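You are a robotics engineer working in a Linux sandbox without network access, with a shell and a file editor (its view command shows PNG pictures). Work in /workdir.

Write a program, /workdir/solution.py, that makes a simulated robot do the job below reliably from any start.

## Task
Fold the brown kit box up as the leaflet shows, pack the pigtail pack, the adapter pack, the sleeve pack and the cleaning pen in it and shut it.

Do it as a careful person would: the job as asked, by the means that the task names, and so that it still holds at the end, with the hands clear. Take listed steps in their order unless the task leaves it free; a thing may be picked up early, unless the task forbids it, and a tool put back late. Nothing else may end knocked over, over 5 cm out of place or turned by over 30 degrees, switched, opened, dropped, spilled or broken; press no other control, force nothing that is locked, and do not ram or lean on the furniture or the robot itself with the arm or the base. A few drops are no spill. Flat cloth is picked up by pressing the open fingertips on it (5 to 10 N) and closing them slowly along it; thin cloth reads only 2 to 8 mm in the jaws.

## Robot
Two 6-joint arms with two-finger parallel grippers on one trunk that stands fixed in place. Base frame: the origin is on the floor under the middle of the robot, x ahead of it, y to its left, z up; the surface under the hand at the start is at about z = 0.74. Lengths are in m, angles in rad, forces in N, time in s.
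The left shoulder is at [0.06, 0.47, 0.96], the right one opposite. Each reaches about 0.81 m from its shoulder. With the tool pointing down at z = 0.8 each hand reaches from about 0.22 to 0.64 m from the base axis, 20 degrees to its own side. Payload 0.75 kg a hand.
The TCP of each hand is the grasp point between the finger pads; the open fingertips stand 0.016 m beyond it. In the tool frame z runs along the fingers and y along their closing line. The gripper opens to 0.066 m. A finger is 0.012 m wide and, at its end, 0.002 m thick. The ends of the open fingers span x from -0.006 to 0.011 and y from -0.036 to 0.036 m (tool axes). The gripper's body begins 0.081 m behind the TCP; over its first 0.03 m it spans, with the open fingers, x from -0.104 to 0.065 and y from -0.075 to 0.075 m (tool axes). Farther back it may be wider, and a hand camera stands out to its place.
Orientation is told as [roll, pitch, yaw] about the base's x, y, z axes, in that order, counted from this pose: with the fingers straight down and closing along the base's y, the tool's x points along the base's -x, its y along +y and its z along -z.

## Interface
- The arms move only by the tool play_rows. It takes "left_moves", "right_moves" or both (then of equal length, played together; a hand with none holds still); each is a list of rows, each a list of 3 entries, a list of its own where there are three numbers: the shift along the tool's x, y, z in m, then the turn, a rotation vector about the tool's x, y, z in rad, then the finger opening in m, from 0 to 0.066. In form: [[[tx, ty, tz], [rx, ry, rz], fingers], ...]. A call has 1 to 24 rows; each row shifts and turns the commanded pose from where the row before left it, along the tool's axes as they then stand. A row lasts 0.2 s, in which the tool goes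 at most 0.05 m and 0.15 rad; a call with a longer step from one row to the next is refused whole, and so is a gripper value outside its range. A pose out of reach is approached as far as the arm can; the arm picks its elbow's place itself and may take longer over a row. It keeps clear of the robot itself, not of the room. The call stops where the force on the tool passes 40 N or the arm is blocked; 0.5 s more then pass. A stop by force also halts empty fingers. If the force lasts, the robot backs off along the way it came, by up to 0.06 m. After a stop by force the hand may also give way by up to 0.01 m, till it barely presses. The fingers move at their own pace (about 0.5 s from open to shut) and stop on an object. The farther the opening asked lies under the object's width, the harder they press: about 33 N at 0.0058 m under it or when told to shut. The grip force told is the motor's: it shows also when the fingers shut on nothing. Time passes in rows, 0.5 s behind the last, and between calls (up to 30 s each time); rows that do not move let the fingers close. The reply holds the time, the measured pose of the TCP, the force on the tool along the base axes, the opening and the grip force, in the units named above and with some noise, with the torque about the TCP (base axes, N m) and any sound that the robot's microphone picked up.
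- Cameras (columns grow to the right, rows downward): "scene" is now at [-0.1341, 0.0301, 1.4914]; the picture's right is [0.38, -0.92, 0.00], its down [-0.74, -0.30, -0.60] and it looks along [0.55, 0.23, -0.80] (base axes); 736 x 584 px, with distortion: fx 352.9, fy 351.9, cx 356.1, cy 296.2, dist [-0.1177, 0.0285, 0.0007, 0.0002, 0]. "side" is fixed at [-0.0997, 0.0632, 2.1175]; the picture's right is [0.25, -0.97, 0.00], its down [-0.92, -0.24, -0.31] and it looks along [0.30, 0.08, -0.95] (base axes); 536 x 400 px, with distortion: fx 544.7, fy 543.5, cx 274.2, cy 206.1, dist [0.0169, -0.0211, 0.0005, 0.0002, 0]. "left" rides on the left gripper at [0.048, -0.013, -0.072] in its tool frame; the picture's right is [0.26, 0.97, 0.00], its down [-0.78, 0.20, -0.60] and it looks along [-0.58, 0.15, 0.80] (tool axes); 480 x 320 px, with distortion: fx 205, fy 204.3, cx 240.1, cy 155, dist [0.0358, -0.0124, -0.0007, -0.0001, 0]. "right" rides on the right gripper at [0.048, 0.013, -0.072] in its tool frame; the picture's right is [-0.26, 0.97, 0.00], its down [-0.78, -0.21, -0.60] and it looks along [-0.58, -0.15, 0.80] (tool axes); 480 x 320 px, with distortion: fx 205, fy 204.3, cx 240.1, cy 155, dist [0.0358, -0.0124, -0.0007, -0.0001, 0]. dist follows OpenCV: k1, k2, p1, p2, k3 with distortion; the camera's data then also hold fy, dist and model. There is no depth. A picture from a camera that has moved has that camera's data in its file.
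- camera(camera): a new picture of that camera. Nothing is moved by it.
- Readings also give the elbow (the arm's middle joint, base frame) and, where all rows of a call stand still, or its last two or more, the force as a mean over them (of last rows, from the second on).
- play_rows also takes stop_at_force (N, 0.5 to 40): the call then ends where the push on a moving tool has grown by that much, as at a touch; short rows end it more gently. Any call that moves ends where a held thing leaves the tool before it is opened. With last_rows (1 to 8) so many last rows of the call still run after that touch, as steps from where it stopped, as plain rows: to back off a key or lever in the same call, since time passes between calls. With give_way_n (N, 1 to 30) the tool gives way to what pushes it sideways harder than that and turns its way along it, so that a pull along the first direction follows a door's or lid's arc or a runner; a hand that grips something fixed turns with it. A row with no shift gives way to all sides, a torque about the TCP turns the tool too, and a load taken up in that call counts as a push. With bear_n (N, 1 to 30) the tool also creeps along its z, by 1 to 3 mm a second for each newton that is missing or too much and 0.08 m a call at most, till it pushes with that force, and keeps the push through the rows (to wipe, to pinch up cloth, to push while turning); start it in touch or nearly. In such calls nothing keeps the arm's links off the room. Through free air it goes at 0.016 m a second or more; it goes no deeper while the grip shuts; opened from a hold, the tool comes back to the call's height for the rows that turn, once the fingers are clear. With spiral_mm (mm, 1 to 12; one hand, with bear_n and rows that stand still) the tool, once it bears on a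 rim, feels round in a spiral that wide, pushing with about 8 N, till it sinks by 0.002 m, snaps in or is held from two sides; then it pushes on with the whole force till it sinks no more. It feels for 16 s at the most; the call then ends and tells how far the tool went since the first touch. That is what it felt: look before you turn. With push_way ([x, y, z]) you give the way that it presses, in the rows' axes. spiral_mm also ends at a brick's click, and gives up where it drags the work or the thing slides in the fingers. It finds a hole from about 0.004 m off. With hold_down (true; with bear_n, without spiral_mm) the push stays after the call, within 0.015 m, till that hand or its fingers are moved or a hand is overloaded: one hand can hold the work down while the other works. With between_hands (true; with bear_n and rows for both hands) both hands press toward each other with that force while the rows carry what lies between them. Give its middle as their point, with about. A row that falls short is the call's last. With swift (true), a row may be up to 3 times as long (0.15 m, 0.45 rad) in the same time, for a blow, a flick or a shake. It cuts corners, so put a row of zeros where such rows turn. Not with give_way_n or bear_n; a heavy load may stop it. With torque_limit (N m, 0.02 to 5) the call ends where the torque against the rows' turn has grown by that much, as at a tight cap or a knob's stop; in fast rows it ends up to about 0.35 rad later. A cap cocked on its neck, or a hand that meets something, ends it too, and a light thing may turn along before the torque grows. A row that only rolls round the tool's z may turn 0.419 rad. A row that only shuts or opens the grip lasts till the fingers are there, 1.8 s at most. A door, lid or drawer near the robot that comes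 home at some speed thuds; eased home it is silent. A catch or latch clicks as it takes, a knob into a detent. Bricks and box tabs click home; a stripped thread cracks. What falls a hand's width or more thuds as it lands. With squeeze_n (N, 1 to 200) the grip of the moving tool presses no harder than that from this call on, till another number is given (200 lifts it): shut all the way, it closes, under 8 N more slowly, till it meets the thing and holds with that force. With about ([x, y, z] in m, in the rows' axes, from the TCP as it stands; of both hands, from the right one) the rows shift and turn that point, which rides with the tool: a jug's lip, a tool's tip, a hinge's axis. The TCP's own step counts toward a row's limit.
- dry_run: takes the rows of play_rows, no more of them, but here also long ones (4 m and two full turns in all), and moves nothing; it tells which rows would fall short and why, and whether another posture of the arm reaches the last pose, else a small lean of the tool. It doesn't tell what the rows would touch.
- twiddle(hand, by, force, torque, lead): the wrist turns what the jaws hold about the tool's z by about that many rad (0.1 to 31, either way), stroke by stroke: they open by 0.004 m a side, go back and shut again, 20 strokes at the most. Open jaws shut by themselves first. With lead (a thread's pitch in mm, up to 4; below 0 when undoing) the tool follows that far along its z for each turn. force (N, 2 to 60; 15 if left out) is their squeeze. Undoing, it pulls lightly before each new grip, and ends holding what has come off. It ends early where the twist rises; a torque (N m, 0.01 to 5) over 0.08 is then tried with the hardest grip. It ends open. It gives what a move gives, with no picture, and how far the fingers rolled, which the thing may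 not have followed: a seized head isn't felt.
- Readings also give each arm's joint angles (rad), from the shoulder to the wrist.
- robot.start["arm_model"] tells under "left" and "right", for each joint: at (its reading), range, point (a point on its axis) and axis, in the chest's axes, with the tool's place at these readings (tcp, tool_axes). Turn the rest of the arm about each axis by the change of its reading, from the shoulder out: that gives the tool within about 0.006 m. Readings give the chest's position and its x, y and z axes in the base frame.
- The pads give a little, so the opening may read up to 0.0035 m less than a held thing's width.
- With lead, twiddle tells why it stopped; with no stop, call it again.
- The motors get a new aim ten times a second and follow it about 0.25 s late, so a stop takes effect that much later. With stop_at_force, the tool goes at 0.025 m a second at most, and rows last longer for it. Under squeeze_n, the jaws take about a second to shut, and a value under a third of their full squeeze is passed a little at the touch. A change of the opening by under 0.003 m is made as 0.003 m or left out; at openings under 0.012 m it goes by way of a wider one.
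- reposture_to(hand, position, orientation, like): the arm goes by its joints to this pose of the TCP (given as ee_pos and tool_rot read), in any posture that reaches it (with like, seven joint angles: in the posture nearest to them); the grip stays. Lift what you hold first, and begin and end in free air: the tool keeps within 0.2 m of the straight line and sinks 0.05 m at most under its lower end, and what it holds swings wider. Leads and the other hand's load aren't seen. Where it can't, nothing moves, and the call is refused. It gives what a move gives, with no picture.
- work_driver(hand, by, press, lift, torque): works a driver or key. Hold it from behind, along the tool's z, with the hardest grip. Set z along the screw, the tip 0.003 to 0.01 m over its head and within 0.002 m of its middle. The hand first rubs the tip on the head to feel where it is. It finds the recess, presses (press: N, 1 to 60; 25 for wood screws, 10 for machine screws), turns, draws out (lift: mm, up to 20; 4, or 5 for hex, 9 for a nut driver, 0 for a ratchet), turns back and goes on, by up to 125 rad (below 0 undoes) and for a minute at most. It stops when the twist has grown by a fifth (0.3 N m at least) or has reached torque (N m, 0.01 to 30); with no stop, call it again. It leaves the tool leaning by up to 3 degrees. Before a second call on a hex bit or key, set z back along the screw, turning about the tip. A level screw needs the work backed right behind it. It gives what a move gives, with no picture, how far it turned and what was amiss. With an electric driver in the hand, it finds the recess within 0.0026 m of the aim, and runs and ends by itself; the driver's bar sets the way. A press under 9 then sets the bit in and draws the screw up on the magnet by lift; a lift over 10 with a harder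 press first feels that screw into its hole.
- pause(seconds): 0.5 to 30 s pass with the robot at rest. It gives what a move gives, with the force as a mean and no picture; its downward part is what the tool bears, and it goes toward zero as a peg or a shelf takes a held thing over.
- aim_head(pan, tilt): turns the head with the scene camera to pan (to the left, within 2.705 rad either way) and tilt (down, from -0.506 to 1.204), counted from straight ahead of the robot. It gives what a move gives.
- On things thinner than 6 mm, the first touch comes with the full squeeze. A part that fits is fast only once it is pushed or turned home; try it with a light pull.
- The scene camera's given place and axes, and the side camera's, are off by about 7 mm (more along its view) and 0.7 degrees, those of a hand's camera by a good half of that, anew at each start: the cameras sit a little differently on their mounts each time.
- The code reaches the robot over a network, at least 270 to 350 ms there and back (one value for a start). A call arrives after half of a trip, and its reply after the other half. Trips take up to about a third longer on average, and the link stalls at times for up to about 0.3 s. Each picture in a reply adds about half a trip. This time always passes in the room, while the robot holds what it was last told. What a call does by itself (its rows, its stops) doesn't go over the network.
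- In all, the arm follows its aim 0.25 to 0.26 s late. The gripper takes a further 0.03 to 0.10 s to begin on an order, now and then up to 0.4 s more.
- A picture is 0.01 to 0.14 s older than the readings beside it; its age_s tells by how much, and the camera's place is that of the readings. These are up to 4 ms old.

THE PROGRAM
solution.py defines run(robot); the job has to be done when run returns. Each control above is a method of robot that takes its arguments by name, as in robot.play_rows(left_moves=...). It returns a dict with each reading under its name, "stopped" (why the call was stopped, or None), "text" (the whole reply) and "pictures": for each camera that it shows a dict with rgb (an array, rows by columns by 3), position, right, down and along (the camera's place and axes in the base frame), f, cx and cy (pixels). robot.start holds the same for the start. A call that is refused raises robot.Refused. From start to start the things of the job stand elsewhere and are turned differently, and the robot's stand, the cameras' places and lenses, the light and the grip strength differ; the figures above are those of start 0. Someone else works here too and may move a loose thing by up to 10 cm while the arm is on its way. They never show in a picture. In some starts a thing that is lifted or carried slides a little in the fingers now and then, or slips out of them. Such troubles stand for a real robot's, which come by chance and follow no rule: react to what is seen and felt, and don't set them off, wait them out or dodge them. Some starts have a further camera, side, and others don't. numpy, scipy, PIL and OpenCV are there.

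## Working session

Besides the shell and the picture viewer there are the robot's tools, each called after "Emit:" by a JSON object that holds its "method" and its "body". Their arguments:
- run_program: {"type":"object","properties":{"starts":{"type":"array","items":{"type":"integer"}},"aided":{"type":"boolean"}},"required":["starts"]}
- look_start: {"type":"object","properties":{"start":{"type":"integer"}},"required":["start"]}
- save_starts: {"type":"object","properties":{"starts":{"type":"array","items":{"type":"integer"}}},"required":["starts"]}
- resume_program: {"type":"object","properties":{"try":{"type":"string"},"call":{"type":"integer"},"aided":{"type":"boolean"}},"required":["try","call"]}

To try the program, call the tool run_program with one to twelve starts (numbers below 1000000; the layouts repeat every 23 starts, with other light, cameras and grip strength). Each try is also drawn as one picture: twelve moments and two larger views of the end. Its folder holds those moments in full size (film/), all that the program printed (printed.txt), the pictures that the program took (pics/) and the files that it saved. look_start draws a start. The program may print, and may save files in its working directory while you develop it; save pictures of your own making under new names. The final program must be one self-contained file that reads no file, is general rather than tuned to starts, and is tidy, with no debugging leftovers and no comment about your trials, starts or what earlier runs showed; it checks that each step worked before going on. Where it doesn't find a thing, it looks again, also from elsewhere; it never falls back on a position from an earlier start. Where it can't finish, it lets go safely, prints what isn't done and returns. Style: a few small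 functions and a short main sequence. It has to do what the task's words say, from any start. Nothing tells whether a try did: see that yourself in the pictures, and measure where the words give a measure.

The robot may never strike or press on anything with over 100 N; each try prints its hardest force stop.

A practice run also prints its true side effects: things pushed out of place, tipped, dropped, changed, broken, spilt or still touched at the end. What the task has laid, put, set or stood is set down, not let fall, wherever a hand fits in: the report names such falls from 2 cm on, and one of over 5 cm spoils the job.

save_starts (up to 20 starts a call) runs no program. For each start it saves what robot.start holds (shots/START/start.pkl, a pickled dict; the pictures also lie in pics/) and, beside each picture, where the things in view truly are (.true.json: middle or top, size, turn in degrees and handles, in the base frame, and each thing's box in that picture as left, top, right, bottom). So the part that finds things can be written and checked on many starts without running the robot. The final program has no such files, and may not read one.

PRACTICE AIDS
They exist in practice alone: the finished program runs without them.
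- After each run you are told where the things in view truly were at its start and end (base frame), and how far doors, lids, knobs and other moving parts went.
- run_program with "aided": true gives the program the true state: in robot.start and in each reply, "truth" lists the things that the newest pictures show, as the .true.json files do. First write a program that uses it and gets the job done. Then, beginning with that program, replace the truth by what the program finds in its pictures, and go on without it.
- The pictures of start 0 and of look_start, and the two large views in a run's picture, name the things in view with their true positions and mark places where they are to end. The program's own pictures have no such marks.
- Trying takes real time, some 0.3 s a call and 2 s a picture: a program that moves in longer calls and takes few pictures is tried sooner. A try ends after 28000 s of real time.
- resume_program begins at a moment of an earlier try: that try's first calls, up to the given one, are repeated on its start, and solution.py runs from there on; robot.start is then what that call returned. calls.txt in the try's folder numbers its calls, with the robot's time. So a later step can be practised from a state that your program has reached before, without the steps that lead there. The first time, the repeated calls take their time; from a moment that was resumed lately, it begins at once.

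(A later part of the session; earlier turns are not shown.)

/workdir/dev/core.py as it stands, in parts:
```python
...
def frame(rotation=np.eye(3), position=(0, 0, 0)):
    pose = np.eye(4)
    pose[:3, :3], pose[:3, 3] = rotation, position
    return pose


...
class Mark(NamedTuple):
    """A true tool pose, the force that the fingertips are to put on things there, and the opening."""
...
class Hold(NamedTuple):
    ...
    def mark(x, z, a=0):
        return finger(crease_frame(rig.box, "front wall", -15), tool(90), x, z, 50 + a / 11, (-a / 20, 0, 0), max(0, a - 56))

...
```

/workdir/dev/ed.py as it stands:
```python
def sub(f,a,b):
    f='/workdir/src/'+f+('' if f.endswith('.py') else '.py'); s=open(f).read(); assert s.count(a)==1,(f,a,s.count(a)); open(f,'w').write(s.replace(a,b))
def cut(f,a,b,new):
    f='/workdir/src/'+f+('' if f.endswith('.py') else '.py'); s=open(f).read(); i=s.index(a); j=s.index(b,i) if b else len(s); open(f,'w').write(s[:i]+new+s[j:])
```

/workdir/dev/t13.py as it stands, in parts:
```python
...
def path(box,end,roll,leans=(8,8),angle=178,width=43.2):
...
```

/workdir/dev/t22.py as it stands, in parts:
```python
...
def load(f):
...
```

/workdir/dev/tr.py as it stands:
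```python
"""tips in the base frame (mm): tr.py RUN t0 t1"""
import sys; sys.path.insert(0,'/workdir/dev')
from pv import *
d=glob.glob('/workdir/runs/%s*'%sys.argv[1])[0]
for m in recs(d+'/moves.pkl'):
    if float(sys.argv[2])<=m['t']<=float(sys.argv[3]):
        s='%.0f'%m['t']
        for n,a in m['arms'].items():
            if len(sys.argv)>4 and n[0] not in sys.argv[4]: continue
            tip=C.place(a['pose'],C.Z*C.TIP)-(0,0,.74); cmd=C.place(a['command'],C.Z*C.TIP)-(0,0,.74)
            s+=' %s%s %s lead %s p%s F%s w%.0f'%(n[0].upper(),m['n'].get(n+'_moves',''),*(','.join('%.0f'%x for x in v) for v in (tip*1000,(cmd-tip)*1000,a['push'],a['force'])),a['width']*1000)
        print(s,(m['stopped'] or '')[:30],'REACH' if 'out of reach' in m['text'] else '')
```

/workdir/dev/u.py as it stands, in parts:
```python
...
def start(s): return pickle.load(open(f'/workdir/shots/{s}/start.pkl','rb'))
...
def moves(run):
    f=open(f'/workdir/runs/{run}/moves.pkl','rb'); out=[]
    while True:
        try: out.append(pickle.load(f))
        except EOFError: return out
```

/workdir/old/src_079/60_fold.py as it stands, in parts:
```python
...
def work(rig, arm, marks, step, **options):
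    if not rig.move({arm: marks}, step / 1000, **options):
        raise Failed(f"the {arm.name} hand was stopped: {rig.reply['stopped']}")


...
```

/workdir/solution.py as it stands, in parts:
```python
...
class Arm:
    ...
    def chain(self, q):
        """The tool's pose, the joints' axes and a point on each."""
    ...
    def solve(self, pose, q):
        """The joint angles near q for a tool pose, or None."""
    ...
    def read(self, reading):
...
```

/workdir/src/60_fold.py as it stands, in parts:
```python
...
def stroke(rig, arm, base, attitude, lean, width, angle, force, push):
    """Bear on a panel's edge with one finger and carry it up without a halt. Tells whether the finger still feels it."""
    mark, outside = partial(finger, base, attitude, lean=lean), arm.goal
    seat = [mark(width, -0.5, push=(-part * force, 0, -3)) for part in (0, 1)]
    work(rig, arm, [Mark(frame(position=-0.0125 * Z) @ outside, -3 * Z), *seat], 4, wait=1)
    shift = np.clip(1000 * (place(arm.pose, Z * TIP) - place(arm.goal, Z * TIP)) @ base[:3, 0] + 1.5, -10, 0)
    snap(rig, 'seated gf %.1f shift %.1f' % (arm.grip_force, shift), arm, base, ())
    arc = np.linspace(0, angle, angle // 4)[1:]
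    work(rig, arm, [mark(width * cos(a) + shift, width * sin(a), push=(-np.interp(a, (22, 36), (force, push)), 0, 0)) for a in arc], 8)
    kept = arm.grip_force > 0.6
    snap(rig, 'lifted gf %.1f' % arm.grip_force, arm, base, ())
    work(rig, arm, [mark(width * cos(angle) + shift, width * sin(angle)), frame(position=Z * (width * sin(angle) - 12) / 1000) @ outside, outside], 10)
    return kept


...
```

View /workdir/runs/119_start142/film.png

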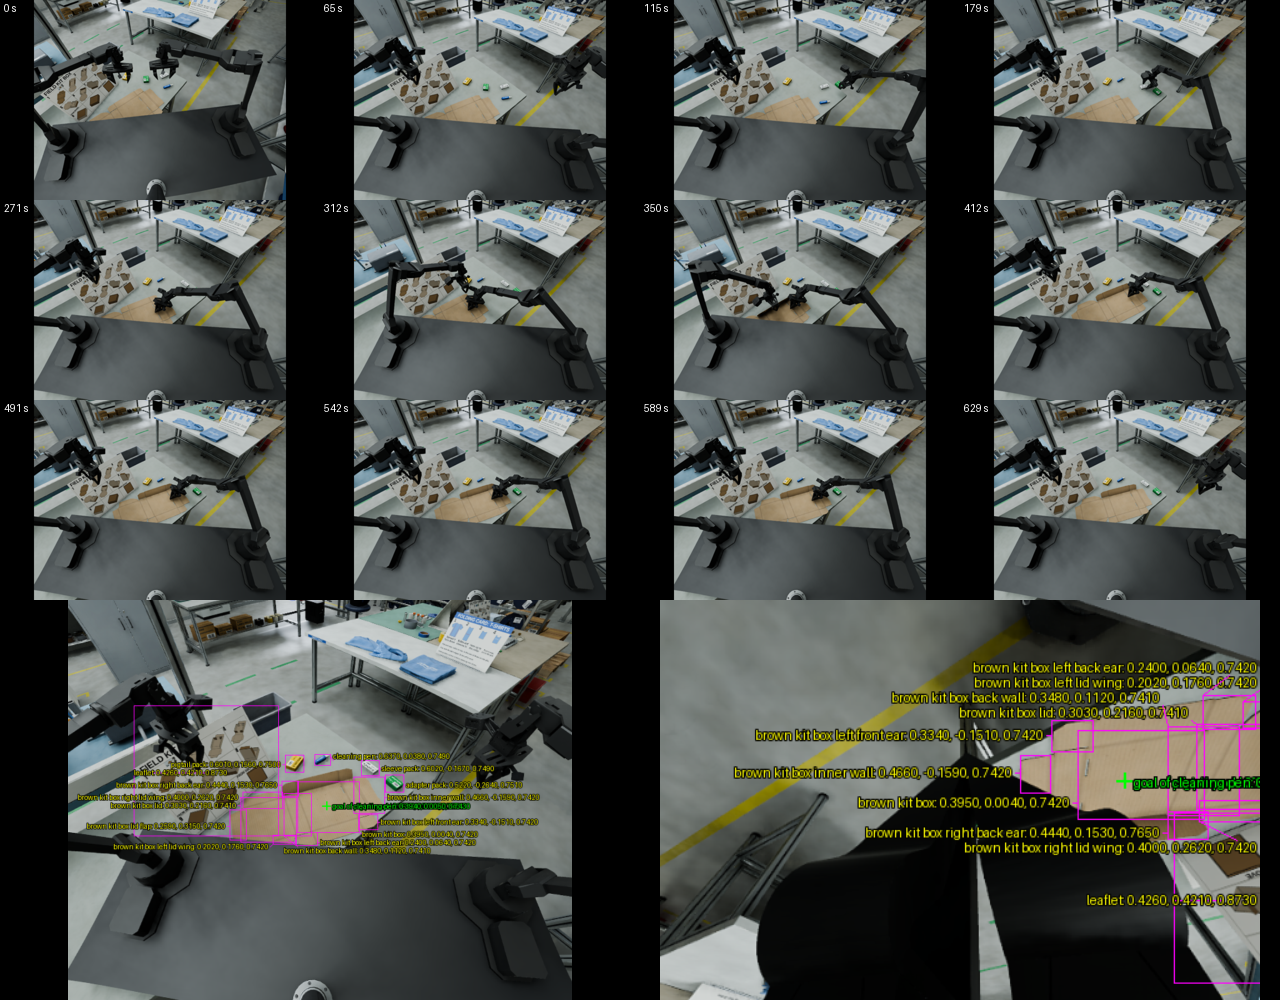

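```bash
cd /workdir; sed -n '126,184p' runs/119_start142/log.txt | cut -c1-220 | grep -v ^station; python3 dev/tr.py 119_start142 440 460 l | cut -c1-220; cat src/05_debug.py | head -60
```

```text
located [0.303 0.105] 32.4 {} [(143, 2559)] [0.304 0.102 32]
 292 seated gf 7.2 shift -2.6 [0.302 0.101 33] [50  3  0] [-8  3  5] F [16 -1  1] w58.5 
 295 lifted gf 0.1 [0.299 0.098 34] Rs=5 [ 1 -5 36] [-55  -2  41] F [ 1 -9 -4] w56.4 
located [0.3   0.103] 34.9 {} [(150, 2487)] [0.299 0.098 34]
   lag right 8
located [0.258 0.172] 38.0 {} [(125, 1788)] [0.258 0.167 37]
   lag right 11
located [0.268 0.177] 39.3 {} [(132, 1915)] [0.268 0.172 39]
   lag right 8
located [0.275 0.166] 39.3 {} [(137, 2034)] [0.275 0.161 39]
   STOP 319.3 stopped in row 3 (right hand): the force on the tool passed its limit at 40 N (the readings are from after the stop); the commanded pose is now the measured one
located [0.279 0.167] 39.5 {} [(138, 2081)] [0.278 0.163 39]
 332 seated gf 6.3 shift -7.2 [0.277 0.158 40] [46  4  0] [-12   4   5] F [15  2  4] w58.2 
 336 lifted gf 3.0 [0.275 0.154 42] Rs=49 [26  5 35] [-31   5  40] F [ 9 -4 -4] w57.2 
 340 set [0.275 0.154 42] Rs=22 [62  0 12] [ 5  0 17] F [1 1 3] w56.4 
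 348 upright gf 1.2 [0.275 0.154 42] Rs=99 [-16   1  41] [-73   1  49] F [ 4 -1  3] w56.9 
 350 folded gf 1.8 [0.276 0.154 42] Rs=116 [-25   0  33] [-81   0  41] F [ 4 -1  8] w56.7 
 361 far side [0.276 0.154 42] Rs=62 [ 82 152 321] [135 172 321] F [ 2 -4  2] w56.4 
===== near_side
saved near_side at time 360.8
located [0.276 0.159] 42.9 {} [(132, 2074)] [0.276 0.154 42]
   pressed right 20 12.0 [-2.6 -2.9 22.3]
located [0.276 0.158] 43.0 {} [(101, 1754)] [0.276 0.153 42]
   pressed left 14 9.0 [-1.   2.1 19.4]
   lag right -16
   lag left 2
located [0.395 0.035] 34.5 {} [(229, 3616)] [0.393 0.030 34]
located [0.392 0.036] 34.3 {} [(220, 3601)] [0.390 0.031 33]
   pressed right 20 11.1 [ 1.4 -0.9 26.5]
located [0.392 0.036] 34.2 {} [(183, 3362)] [0.390 0.031 33]
   pressed left 14 9.0 [ 3.2 -0.7 11.5]
   lag right -2
   lag left 3
located [0.396 0.024] 31.0 {} [(223, 3655)] [0.394 0.019 30]
located [0.395 0.024] 31.0 {} [(222, 3660)] [0.392 0.019 30]
   STOP 454.4 stopped in row 12 (left hand): the arm was blocked (hand on something outside); the commanded pose is now the measured one
FAILED raise the near side the left hand was stopped: stopped in row 12 (left hand): the arm was blocked (hand on something outside); the commanded pose is now the measured one , *seat], 4, wait=1)
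    ~~~~^^^^^^^^^^^^^^^^^^^^^^^^^^^^^^^^^^^^^^^^^^^^^^^^^^^^^^^^^^^^^^^^^^^^^^^^^^^^^^^^^^^
  File "solution.py", line 1040, in work
    raise Failed(f"the {arm.name} hand was stopped: {rig.reply['stopped']}")
<run_path>.Failed: the left hand was stopped: stopped in row 12 (left hand): the arm was blocked (hand on something outside); the commanded pose is now the measured one

442 L 261,361,322 lead 7,-7,3 p0,0,0 F1,-2,-4 w0  
443 L 261,361,322 lead 7,-7,3 p0,0,0 F0,-0,-3 w0  
445 L1 260,361,322 lead 7,-7,3 p0,0,0 F0,-1,-2 w0  
449 L14 299,-58,84 lead -6,-10,-4 p0,0,0 F-6,13,-0 w56  
451 L5 299,-55,14 lead -7,-10,-9 p0,0,0 F1,-1,3 w56  
454 L12 304,-48,1 lead 77,33,3 p9,6,-3 F5,-12,3 w55 stopped in row 12 (left hand): 
457 L 304,-48,1 lead -4,-10,-3 p0,0,0 F4,-11,1 w56  
459 L3 307,-46,1 lead -6,-14,3 p0,0,0 F-0,2,-2 w66  
import pickle, os, time
import numpy as np
np.set_printoptions(suppress=True, linewidth=220, precision=4)
AIDED = [False]; TRUTH = {}
def debug(*a):
    with open('log.txt', 'a') as f: print(*a, file=f)
def plain(o):
    if isinstance(o, (list, tuple)): return [plain(i) for i in o]
    if isinstance(o, dict): return {k: plain(v) for k, v in o.items()}
    if type(o).__name__ == 'View': return dict(view=1, rgb=o.rgb, pose=o.pose, arm=o.arm.name if o.arm else None, q=o.q, f=o.focus[0], fy=o.focus[1], cx=o.centre[0], cy=o.centre[1], dist=o.dist)
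    if type(o).__name__ == 'Arm': return dict(o.__dict__)
    return o
def keep(name, o): pickle.dump(plain(o), open(name + '.pkl', 'wb'))
SHORT = {'left side':'Ls','right side':'Rs','left front ear':'LFe','right front ear':'RFe','left back ear':'LBe','right back ear':'RBe','front wall':'FW','wall top':'WT','inner wall':'IW','back wall':'BW','lid':'Lid','left lid wing':'Lw','right lid wing':'Rw','lid flap':'Fl'}
LAST = {}
def truth_line(truth):
    """the box and the folds that changed since they were last told"""
    out = []
    for t in truth or []:
        n = t['name'].replace('brown kit box', '').strip()
        if n == '': out.insert(0, '[%.3f %.3f %d%s]' % (*t['centre'][:2], t['yaw'], ' tilt %d' % t['tilt'] if t['tilt'] else ''))
        elif n in SHORT and abs(t['now'] - LAST.get(n, 0)) > 2.5: out.append('%s=%.0f' % (SHORT[n], t['now'])); LAST[n] = t['now']
    return ' '.join(out)
def truth_box(rig): return truth_line(rig.seen.get('truth'))
def tips(arm, base): return [(place(np.linalg.inv(base) @ arm.pose, (0, s * arm.width / 2, TIP)) * 1000).round().astype(int) for s in ((-1, 1) if arm.width > .003 else (0,))]
def snap(rig, tag, arm, base=None, cams=('scene',)):
    T = {}
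    if rig.robot.start.get('truth'):
        for c in cams + (arm.name,):
            r = rig.robot.camera(camera=c); rig.heard += r['text']
            if 'heard' in r['text']: debug('   camera', r['text'][-60:])
            for t in r.get('truth') or []: T[t['name']] = t
    base = rig.box if base is None else base
    debug('%4.0f' % rig.reply['time_s'], tag, truth_line(list(T.values())), *tips(arm, base), 'F', (base[:3, :3].T @ arm.force).round().astype(int), 'w%.1f' % (arm.width * 1000), (rig.reply['stopped'] or '')[:80], *[l for l in rig.reply['text'].split('\n') if 'sound' in l or 'heard' in l or 'reach' in l])
def things(rig):
    inv = np.linalg.inv(rig.box)
    debug([(t['name'][:3], (1000 * place(inv, t['centre'])).round().tolist(), t['yaw'], t['tilt']) for t in rig.robot.camera(camera='scene').get('truth') or [] if 'box' not in t['name']])
def save_rig(rig, name='rig'):
    pickle.dump(dict(arms=[dict(a.__dict__) for a in rig.arms], rest={k: v for k, v in rig.__dict__.items() if k not in ('robot', 'arms', 'left', 'right', 'seen', 'site', 'holder')}), open(name + '.pkl', 'wb'))
    debug('saved', name, 'at time', getattr(rig, 'reply', {}).get('time_s'))
def load_rig(robot, blob):
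    import base64, zlib
    d = min((pickle.loads(zlib.decompress(base64.b64decode(b))) for b in blob.split(',')), key=lambda d: sum(np.abs(np.array(robot.start[a['name'] + '_joint angles'])[JOINTS] - a['q']).sum() for a in d['arms']))
    rig = Rig.__new__(Rig); rig.robot = robot; rig.site = rig.holder = None; rig.__dict__.update(d['rest']); rig.folds = {'back wall': 0, 'lid': 0, **rig.folds}
    rig.arms = [Arm.__new__(Arm) for _ in range(2)]
    for a, s in zip(rig.arms, d['arms']): a.lead = np.zeros(6); a.bias = np.zeros(6); a.__dict__.update(s)
    rig.left, rig.right = rig.arms
    return rig
def log(rig, rows, options):
    if rig.reply['stopped'] or 'reach' in rig.reply['text']: debug('   STOP', rig.reply['time_s'], rig.reply['stopped'], *[l for l in rig.reply['text'].split('\n') if 'reach' in l])
    with open('moves.pkl', 'ab') as f:
        pickle.dump(dict(box=rig.box, t=rig.reply['time_s'], stopped=rig.reply['stopped'], text=rig.reply['text'], options=options, n={k: len(v) for k, v in rows.items()}, arms={a.name: dict(q=a.q, bias=a.bias, aim=a.aim, slack=a.slack, push=a.push, command=a.command, force=a.force, pose=a.pose, bend=a.bend, grip=a.grip, width=a.width) for a in rig.arms}, rest=dict(box=rig.box, folds=rig.folds, items=rig.items, packed=rig.packed)), f)
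def log_look(rig, reply, view):
    rig.seen = reply
    with open('looks.pkl', 'ab') as f:
        pickle.dump(dict(t=getattr(rig, 'reply', {}).get('time_s'), key=int(view.rgb.sum()), box=rig.box, folds=dict(rig.folds), truth=reply.get('truth'), arm=view.arm.name if view.arm else None, pose=view.pose, leaflet=rig.leaflet), f)
```

```bash
cd /workdir; cat > dev/t23.py <<'E'
import sys,glob,pickle,numpy as np
sys.path.insert(0,'/workdir/dev'); import u
G={'__name__':'s'}; exec(compile(open('/workdir/solution.py').read(),'solution.py','exec'),G)
A={n:G['Arm'](n,u.start(4)) for n in('left','right')}
out=[]
for f in sum([sorted(glob.glob('/workdir/runs/%s*/moves.pkl'%p)) for p in sys.argv[1:]],[]):
    with open(f,'rb') as h:
        while 1:
            try: m=pickle.load(h)
            except EOFError: break
            for n,a in m['arms'].items():
                p=A[n].chain(a['q'])[0]; d=G['between'](p,a['command']); c=A[n].solve(a['command'],a['q'])
                bl=bool(m['stopped'] and 'blocked' in m['stopped'] and n in m['stopped'])
                out.append((np.linalg.norm(d[3:]),np.linalg.norm(d[:3]),0 if c is None else np.abs(c-a['q']).max(),bl,f[14:26],m['t'],n,a['push'].round()))
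print('blocked'); [print('%.3f %.3f %.3f'%o[:3],*o[4:]) for o in out if o[3]]
print('free'); [print('%.3f %.3f %.3f'%o[:3],*o[4:]) for o in sorted([o for o in out if not o[3]],key=lambda o:-o[0])[:14]]
E
python3 dev/t23.py 119 118 116 11[0-5]
```

```text
blocked
0.091 0.144 0.144 119_start142 454.4 left [ 9.  6. -3.]
0.090 0.140 0.142 119_start142 501.5 left [ 9.  5. -3.]
0.092 0.145 0.141 119_start142 553.0 left [ 9.  5. -3.]
0.090 0.144 0.140 119_start142 608.8 left [10.  5. -3.]
0.027 0.045 0.039 115_start125 1165.8 left [ 0. -1. -1.]
0.008 0.014 0.014 115_start125 1224.1 left [ 0. -1. -1.]
0.005 0.009 0.009 115_start125 1281.1 left [ 0. -1. -1.]
free
0.355 0.618 0.613 114_start136 699.4 right [0. 0. 0.]
0.254 1.390 1.173 116_start132 117.8 right [0. 0. 0.]
0.240 1.183 1.366 111_start77/ 693.6 right [0. 0. 0.]
0.240 0.614 1.144 111_start77/ 615.3 right [0. 0. 0.]
0.223 1.131 1.278 111_start77/ 668.5 right [0. 0. 0.]
0.196 1.114 1.455 111_start79/ 1005.0 right [0. 0. 0.]
0.157 0.414 1.281 115_start125 1165.8 right [0. 0. 0.]
0.146 0.431 1.278 115_start125 1224.1 right [0. 0. 0.]
0.134 0.430 1.237 115_start125 1281.1 right [0. 0. 0.]
0.127 0.516 2.049 115_start123 1107.3 left [0. 0. 0.]
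0.115 0.210 0.126 111_start85/ 208.9 right [ -7.  -0. -21.]
0.115 0.210 0.126 111_start85/ 210.7 right [ -7.  -0. -21.]
0.114 0.207 0.124 111_start85/ 215.2 right [ -7.  -0. -21.]
0.114 0.205 0.124 111_start85/ 217.0 right [ -7.  -0. -21.]
```

```bash
cd /workdir; cat >> dev/t23.py <<'E'
print('free, by joint lag, pushing'); [print('%.3f %.3f %.3f'%o[:3],*o[4:]) for o in sorted([o for o in out if not o[3] and o[7].any() and o[2]<.3],key=lambda o:-o[2])[:25]]
print('lateral'); [print('%.3f %.3f %.3f'%o[:3],*o[4:]) for o in sorted([o for o in out if not o[3] and o[7].any() and o[7][2]>-5 and o[2]<.3],key=lambda o:-o[0])[:10]]
E
python3 dev/t23.py 119 118 116 11[0-5] | sed -n '24,80p'
```

```text
free, by joint lag, pushing
0.060 0.102 0.276 111_start84/ 240.0 left [  0.   0. -16.]
0.077 0.080 0.235 118_start143 459.3 right [-0. 10.  0.]
0.048 0.075 0.220 111_start84/ 242.0 left [  0.   0. -14.]
0.068 0.127 0.218 111_start82/ 1070.1 left [ 3.  0. -1.]
0.052 0.046 0.213 118_start150 438.0 right [0. 7. 0.]
0.058 0.030 0.212 114_start131 742.4 right [ 2.  1. -7.]
0.065 0.054 0.210 118_start143 418.7 right [0. 7. 0.]
0.058 0.047 0.209 111_start69/ 521.0 right [0. 7. 0.]
0.062 0.059 0.206 116_start129 418.9 right [-0.  7.  0.]
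0.057 0.039 0.202 115_start117 410.2 right [0. 7. 0.]
0.059 0.053 0.200 119_start152 442.1 right [0. 7. 0.]
0.061 0.048 0.199 118_start149 456.3 right [0. 7. 0.]
0.059 0.049 0.196 115_start125 413.1 right [0. 7. 0.]
0.055 0.038 0.195 118_start140 398.3 right [0. 7. 0.]
0.060 0.046 0.193 115_start128 465.7 right [0. 7. 0.]
0.060 0.057 0.186 114_start133 433.0 right [0. 7. 0.]
0.061 0.054 0.179 111_start69/ 501.5 right [0. 7. 0.]
0.060 0.142 0.142 111_start84/ 240.0 right [  0.   0. -22.]
0.060 0.142 0.133 111_start84/ 242.0 right [  0.   0. -22.]
0.055 0.046 0.128 118_start143 153.7 left [-6. -0.  0.]
0.115 0.210 0.126 111_start85/ 208.9 right [ -7.  -0. -21.]
0.115 0.210 0.126 111_start85/ 210.7 right [ -7.  -0. -21.]
0.114 0.207 0.124 111_start85/ 215.2 right [ -7.  -0. -21.]
0.114 0.205 0.124 111_start85/ 217.0 right [ -7.  -0. -21.]
0.113 0.205 0.124 111_start85/ 220.1 right [ -7.  -0. -21.]
lateral
0.077 0.080 0.235 118_start143 459.3 right [-0. 10.  0.]
0.069 0.121 0.103 111_start87/ 1238.3 left [ 0. -1. -1.]
0.068 0.127 0.218 111_start82/ 1070.1 left [ 3.  0. -1.]
0.065 0.054 0.210 118_start143 418.7 right [0. 7. 0.]
0.062 0.059 0.206 116_start129 418.9 right [-0.  7.  0.]
0.061 0.048 0.199 118_start149 456.3 right [0. 7. 0.]
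0.061 0.054 0.179 111_start69/ 501.5 right [0. 7. 0.]
0.061 0.121 0.096 111_start89/ 1083.7 left [-11.  -0.  -3.]
0.060 0.110 0.083 118_start149 482.4 right [-0. 11. -3.]
0.060 0.146 0.089 115_start125 1284.0 left [ 0. -0. -1.]
```

```bash
cd /workdir; cat mk.py; cd dev; python3 - <<'E'
from ed import *
sub('60_fold.py','''    seat = [mark(width, -0.5, push=(-part * force, 0, -3)) for part in (0, 1)]
    work(rig, arm, [Mark(frame(position=-0.0125 * Z) @ outside, -3 * Z), *seat], 4, wait=1)
''','''    seat = [mark(width, -0.5, push=(-part * force, 0, -3)) for part in (0, 0.5, 1)]
    work(rig, arm, [Mark(frame(position=-0.0125 * Z) @ outside, -3 * Z), *seat[:2]], 4)
    work(rig, arm, seat[2:], 4, wait=1)
''')
E
cd ..; ./mk.py near_side fold_ears 119_start142
```

```text
#!/usr/bin/env python3
"""mk.py [first [final [run]]]: a development build of solution.py that runs these steps, from the run's saved state; mk.py final: the clean build;
mk.py dev/eN.py run step: an experiment from a saved state"""
import sys,glob,base64,zlib,pickle,re
a=sys.argv[1:]
def records(f):
    out=[]; f=open(f,'rb')
    try:
        while 1: out.append(pickle.load(f))
    except EOFError: return out
def blob(runs,step): return '\nBLOB=%r\n'%','.join(one(*(r.split(':')+[step])[:2]) for r in runs.split(','))
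def one(run,step):
    d=glob.glob('/workdir/runs/%s*'%run)[0]
    if step[0].isdigit():
        saved=[pickle.load(open(f,'rb')) for f in glob.glob(d+'/*.pkl') if not f.endswith(('moves.pkl','looks.pkl','survey.pkl'))]
        m=[m for m in records(d+'/moves.pkl') if m['t']<=float(step)+.05][-1]; t=m['t']
        saved=sorted((r for r in saved if r['rest']['reply']['time_s']<=t),key=lambda r:r['rest']['reply']['time_s'])
        r=saved[-1] if saved else pickle.loads(zlib.decompress(base64.b64decode(re.search(r"BLOB='(.*)'",open(d+'/solution.py').read()).group(1).split(',')[int(__import__('os').environ.get('K',0))])))
        r['rest'].update(m.get('rest') or dict(box=m['box'],folds=records(d+'/looks.pkl')[-1]['folds'])); r['rest']['reply']['time_s']=t
        for arm in r['arms']:
            s=m['arms'][arm['name']]; arm.update({k:v for k,v in s.items() if k!='pose'})
            if 'bend' not in s: arm['width']=arm['grip']=float(re.search(arm['name']+'_grip_width: (.*)',m['text']).group(1))
    else: r=pickle.load(open(f'{d}/{step}.pkl','rb'))
    r['rest']['heard']=''; t=r['rest']['reply']['time_s']; r['rest']['reply']['pictures']={}
    print(d.split('/')[-1],[l.strip() for l in open(d+'/calls.txt') if ' %s s'%t in l][:2])
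    return base64.b64encode(zlib.compress(pickle.dumps(r))).decode()
if a[:1]==['final']:
    s=''.join(open(f).read() for f in sorted(glob.glob('/workdir/src/[1-8]*.py')))
    s=re.sub(r'(?m)^( *)return snap\(.*\n',r'\1return\n',s)
    s=re.sub(r'(?m)^ *(snap|debug|keep|log|log_look|things|save_rig)\(.*\n','',s)
else:
    s=''.join(open(f).read() for f in sorted(glob.glob('/workdir/src/[0-8]*.py')))
    open('/workdir/dev/core.py','w').write(s)
    if a and a[0].endswith('.py'):
        s+=blob(a[1],a[2])+open('/workdir/dev/h.py').read()+open(a[0]).read()
    else:
        s+='\nFIRST,FINAL=%r,%r\n'%((a+['survey'])[0],a[1] if len(a)>1 else 'shut')+(blob(a[2],(a+[a[0]])[3]) if len(a)>2 else '')+open('/workdir/dev/go.py').read()
open('/workdir/solution.py','w').write(s); compile(s,'s','exec')
119_start142 ['184 360.8 s play_rows']
```

Emit:
{"method": "resume_program", "body": {"try": "119_start142", "call": 184, "aided": true}}

```text
start 142: the program ran to its end; ended at 647 s after 138 calls; force stops 1, the hardest at 40 N; side effects: none; picture: runs/120_start142/film.png
truly, at the start (base frame, m): brown kit box middle [0.272, 0.097, 0.741], turned 32.0 degrees; pigtail pack middle [0.601, 0.156, 0.75], turned 158.0 degrees; brown kit box inside top [0.271, 0.099, 0.743], turned 32.0 degrees; adapter pack middle [0.544, -0.007, 0.751], turned 178.0 degrees; sleeve pack middle [0.568, -0.162, 0.749], turned 116.0 degrees; cleaning pen middle [0.45, -0.175, 0.749], turned -73.0 degrees; brown kit box right side middle [0.372, 0.16, 0.741], turned to 0.0 degrees (shut 90.0, open 0.0); brown kit box inner wall middle [0.366, -0.053, 0.741], turned to -0.0 degrees (shut 90.0, open 0.0); brown kit box wall top middle [0.35, -0.028, 0.741], turned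 to -0.0 degrees (shut 90.0, open 0.0); brown kit box front wall middle [0.335, -0.003, 0.741], turned to -0.0 degrees (shut 90.0, open 0.0); brown kit box left front ear middle [0.234, -0.065, 0.741], turned to -0.0 degrees (shut 90.0, open 0.0); brown kit box right front ear middle [0.434, 0.06, 0.741], turned to -0.0 degrees (shut 90.0, open 0.0); brown kit box right back ear middle [0.309, 0.259, 0.741], turned to 0.0 degrees (shut 90.0, open 0.0); brown kit box back wall middle [0.209, 0.197, 0.741], turned to -0.0 degrees (shut 90.0, open 0.0); brown kit box left side middle [0.172, 0.034, 0.741], turned to 0.0 degrees (shut 90.0, open 0.0); brown kit box left back ear middle [0.109, 0.134, 0.741], turned to 0.0 degrees (shut 90.0, open 0.0)
truly, at the end (base frame, m): brown kit box middle [0.394, 0.01, 0.742], turned 26.0 degrees; pigtail pack middle [0.601, 0.156, 0.75], turned 158.0 degrees; brown kit box inside top [0.394, 0.011, 0.743], turned 26.0 degrees; adapter pack middle [0.522, -0.264, 0.751], turned -138.0 degrees; sleeve pack middle [0.602, -0.167, 0.749], turned 45.0 degrees; cleaning pen middle [0.637, 0.038, 0.749], turned -45.0 degrees; leaflet middle [0.43, 0.425, 0.873], turned -36.0 degrees; brown kit box lid flap middle [0.244, 0.314, 0.742], turned to 0.0 degrees (shut 90.0, open 0.0); brown kit box lid middle [0.292, 0.217, 0.741], turned to 0.0 degrees (shut 90.0, open 0.0); brown kit box right lid wing middle [0.387, 0.268, 0.742], turned to 0.0 degrees (shut 90.0, open 0.0); brown kit box left lid wing middle [0.194, 0.172, 0.742], turned to 0.1 degrees (shut 90.0, open 0.0); brown kit box left front ear middle [0.341, -0.148, 0.742], turned to 0.2 degrees (shut 90.0, open 0.0); brown kit box right back ear middle [0.436, 0.161, 0.765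], turned to 0.0 degrees (shut 90.0, open 0.0); brown kit box back wall middle [0.342, 0.116, 0.741], turned to -0.0 degrees (shut 90.0, open 0.0)
truly, parts that move: brown kit box right side turns from 90 (shut) to 0 (open) degrees: 0 at the start, 0 to 116.1 on the way, 61.3 at the end; brown kit box inner wall turns from 90 (shut) to 0 (open) degrees: -0 at the start, -0 to 0.1 on the way, 0 at the end; brown kit box wall top turns from 90 (shut) to 0 (open) degrees: -0 at the start, -0.1 to -0 on the way, -0 at the end; brown kit box front wall turns from 90 (shut) to 0 (open) degrees: -0 at the start, -0 to 0.2 on the way, 0 at the end; brown kit box left front ear turns from 90 (shut) to 0 (open) degrees: -0 at the start, -0 to 0.2 on the way, 0.2 at the end; brown kit box right front ear turns from 90 (shut) to 0 (open) degrees: -0 at the start, -0 to -0 on the way, 0 at the end; brown kit box right back ear turns from 90 (shut) to 0 (open) degrees: 0 at the start, 0 to 0 on the way, 0 at the end; brown kit box back wall turns from 90 (shut) to 0 (open) degrees: -0 at the start, -0 to -0 on the way, -0 at the end
Could not raise the near side: the left hand was stopped: stopped in row 3 (left hand): the arm was blocked; the commanded pose is now the measured one.
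Could not raise the near side: the left hand was stopped: stopped in row 3 (left hand): the arm was blocked; the commanded pose is now the measured one.
Could not raise the near side: the left hand was stopped: stopped in row 4 (left hand): the arm was blocked; the commanded pose is now the measured one.
Could not raise the near side: the left hand was stopped: stopped in row 3 (left hand): the arm was blocked (hand on something outside); the commanded pose is now the measured one.
NOT DONE near_side
```

```bash
cd /workdir; python3 dev/t23.py 120 | head -8; python3 - <<'E'
import pickle,numpy as np
np.set_printoptions(precision=3,suppress=True)
f=open('/workdir/runs/120_start142/moves.pkl','rb'); ms=[]
try:
    while 1: ms.append(pickle.load(f))
except EOFError: pass
for i,m in enumerate(ms):
    if m['stopped']:
        for k in (i-1,i): print(ms[k]['t'],ms[k]['n'],ms[k]['arms']['left']['push'],ms[k]['arms']['left']['aim']-ms[k]['arms']['left']['q'],ms[k]['arms']['left']['bend'],ms[k]['arms']['left']['force'])
        print(m['text'][:900]); break
E
```

```text
blocked
0.090 0.141 0.143 120_start142 467.8 left [ 9.  6. -3.]
0.090 0.135 0.141 120_start142 515.3 left [ 9.  6. -3.]
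0.080 0.082 0.098 120_start142 569.4 left [5. 3. 0.]
0.093 0.142 0.145 120_start142 627.2 left [ 9.  5. -3.]
free
0.080 0.134 0.125 120_start142 567.3 left [ 9.  6. -3.]
0.057 0.113 0.056 120_start142 467.8 right [ -6.  -4. -23.]
466.0 {'left_moves': 9} [ 4.5    2.893 -3.   ] [ 0.     0.001 -0.006 -0.002 -0.005  0.   ] [-0.072  0.007  0.005 -0.013  0.007  0.   ] [-6.7 -8.2 -1.7]
467.8 {'left_moves': 3} [ 9.     5.787 -3.   ] [ 0.004 -0.001 -0.003 -0.013 -0.012  0.009] [-0.144  0.008  0.006 -0.027  0.013  0.   ] [  4.7 -10.5   1.9]
time_s: 467.8
left_ee_pos: [0.2976, -0.0587, 0.755]
left_tool_rot: [0.061, -0.016, -1.0]
left_force: [4.7, -10.5, 1.9]
left_ft_torque: [0.09, 0.27, -0.03]
left_grip_width: 0.0554
left_grip_force: 0.0
left_joint angles: [1.171, 1.086, 0.0, 0.799, -0.066, 1.253, 0.19]
left_elbow: [0.1741, 0.1999, 1.0469]
right_ee_pos: [0.4364, -0.0476, 0.7573]
right_tool_rot: [0.672, 0.025, 0.379]
right_force: [1.1, 0.5, 0.9]
right_ft_torque: [-0.04, -0.06, 0.04]
right_grip_width: 0.0
right_grip_force: 24.0
right_joint angles: [0.627, 0.956, 0.0, 1.222, 0.822, 0.983, -0.225]
right_elbow: [0.286, -0.3059, 1.0839]
left joints allow a turn about the tool's z of: [3.142, -2.793]
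chest position: [0.0001, 0.0, 0.9599]
chest axes: [[1.0, 0.0, 0.0001], [0.0, 1.0, -0.0001], [-0.0001, 0.0001, 1.0]]
head pan, tilt: [0.101, 0.949]
stops so far: 2, the hardest at 40 N
stopped in row 3 (left hand): the arm was blocked; 
```

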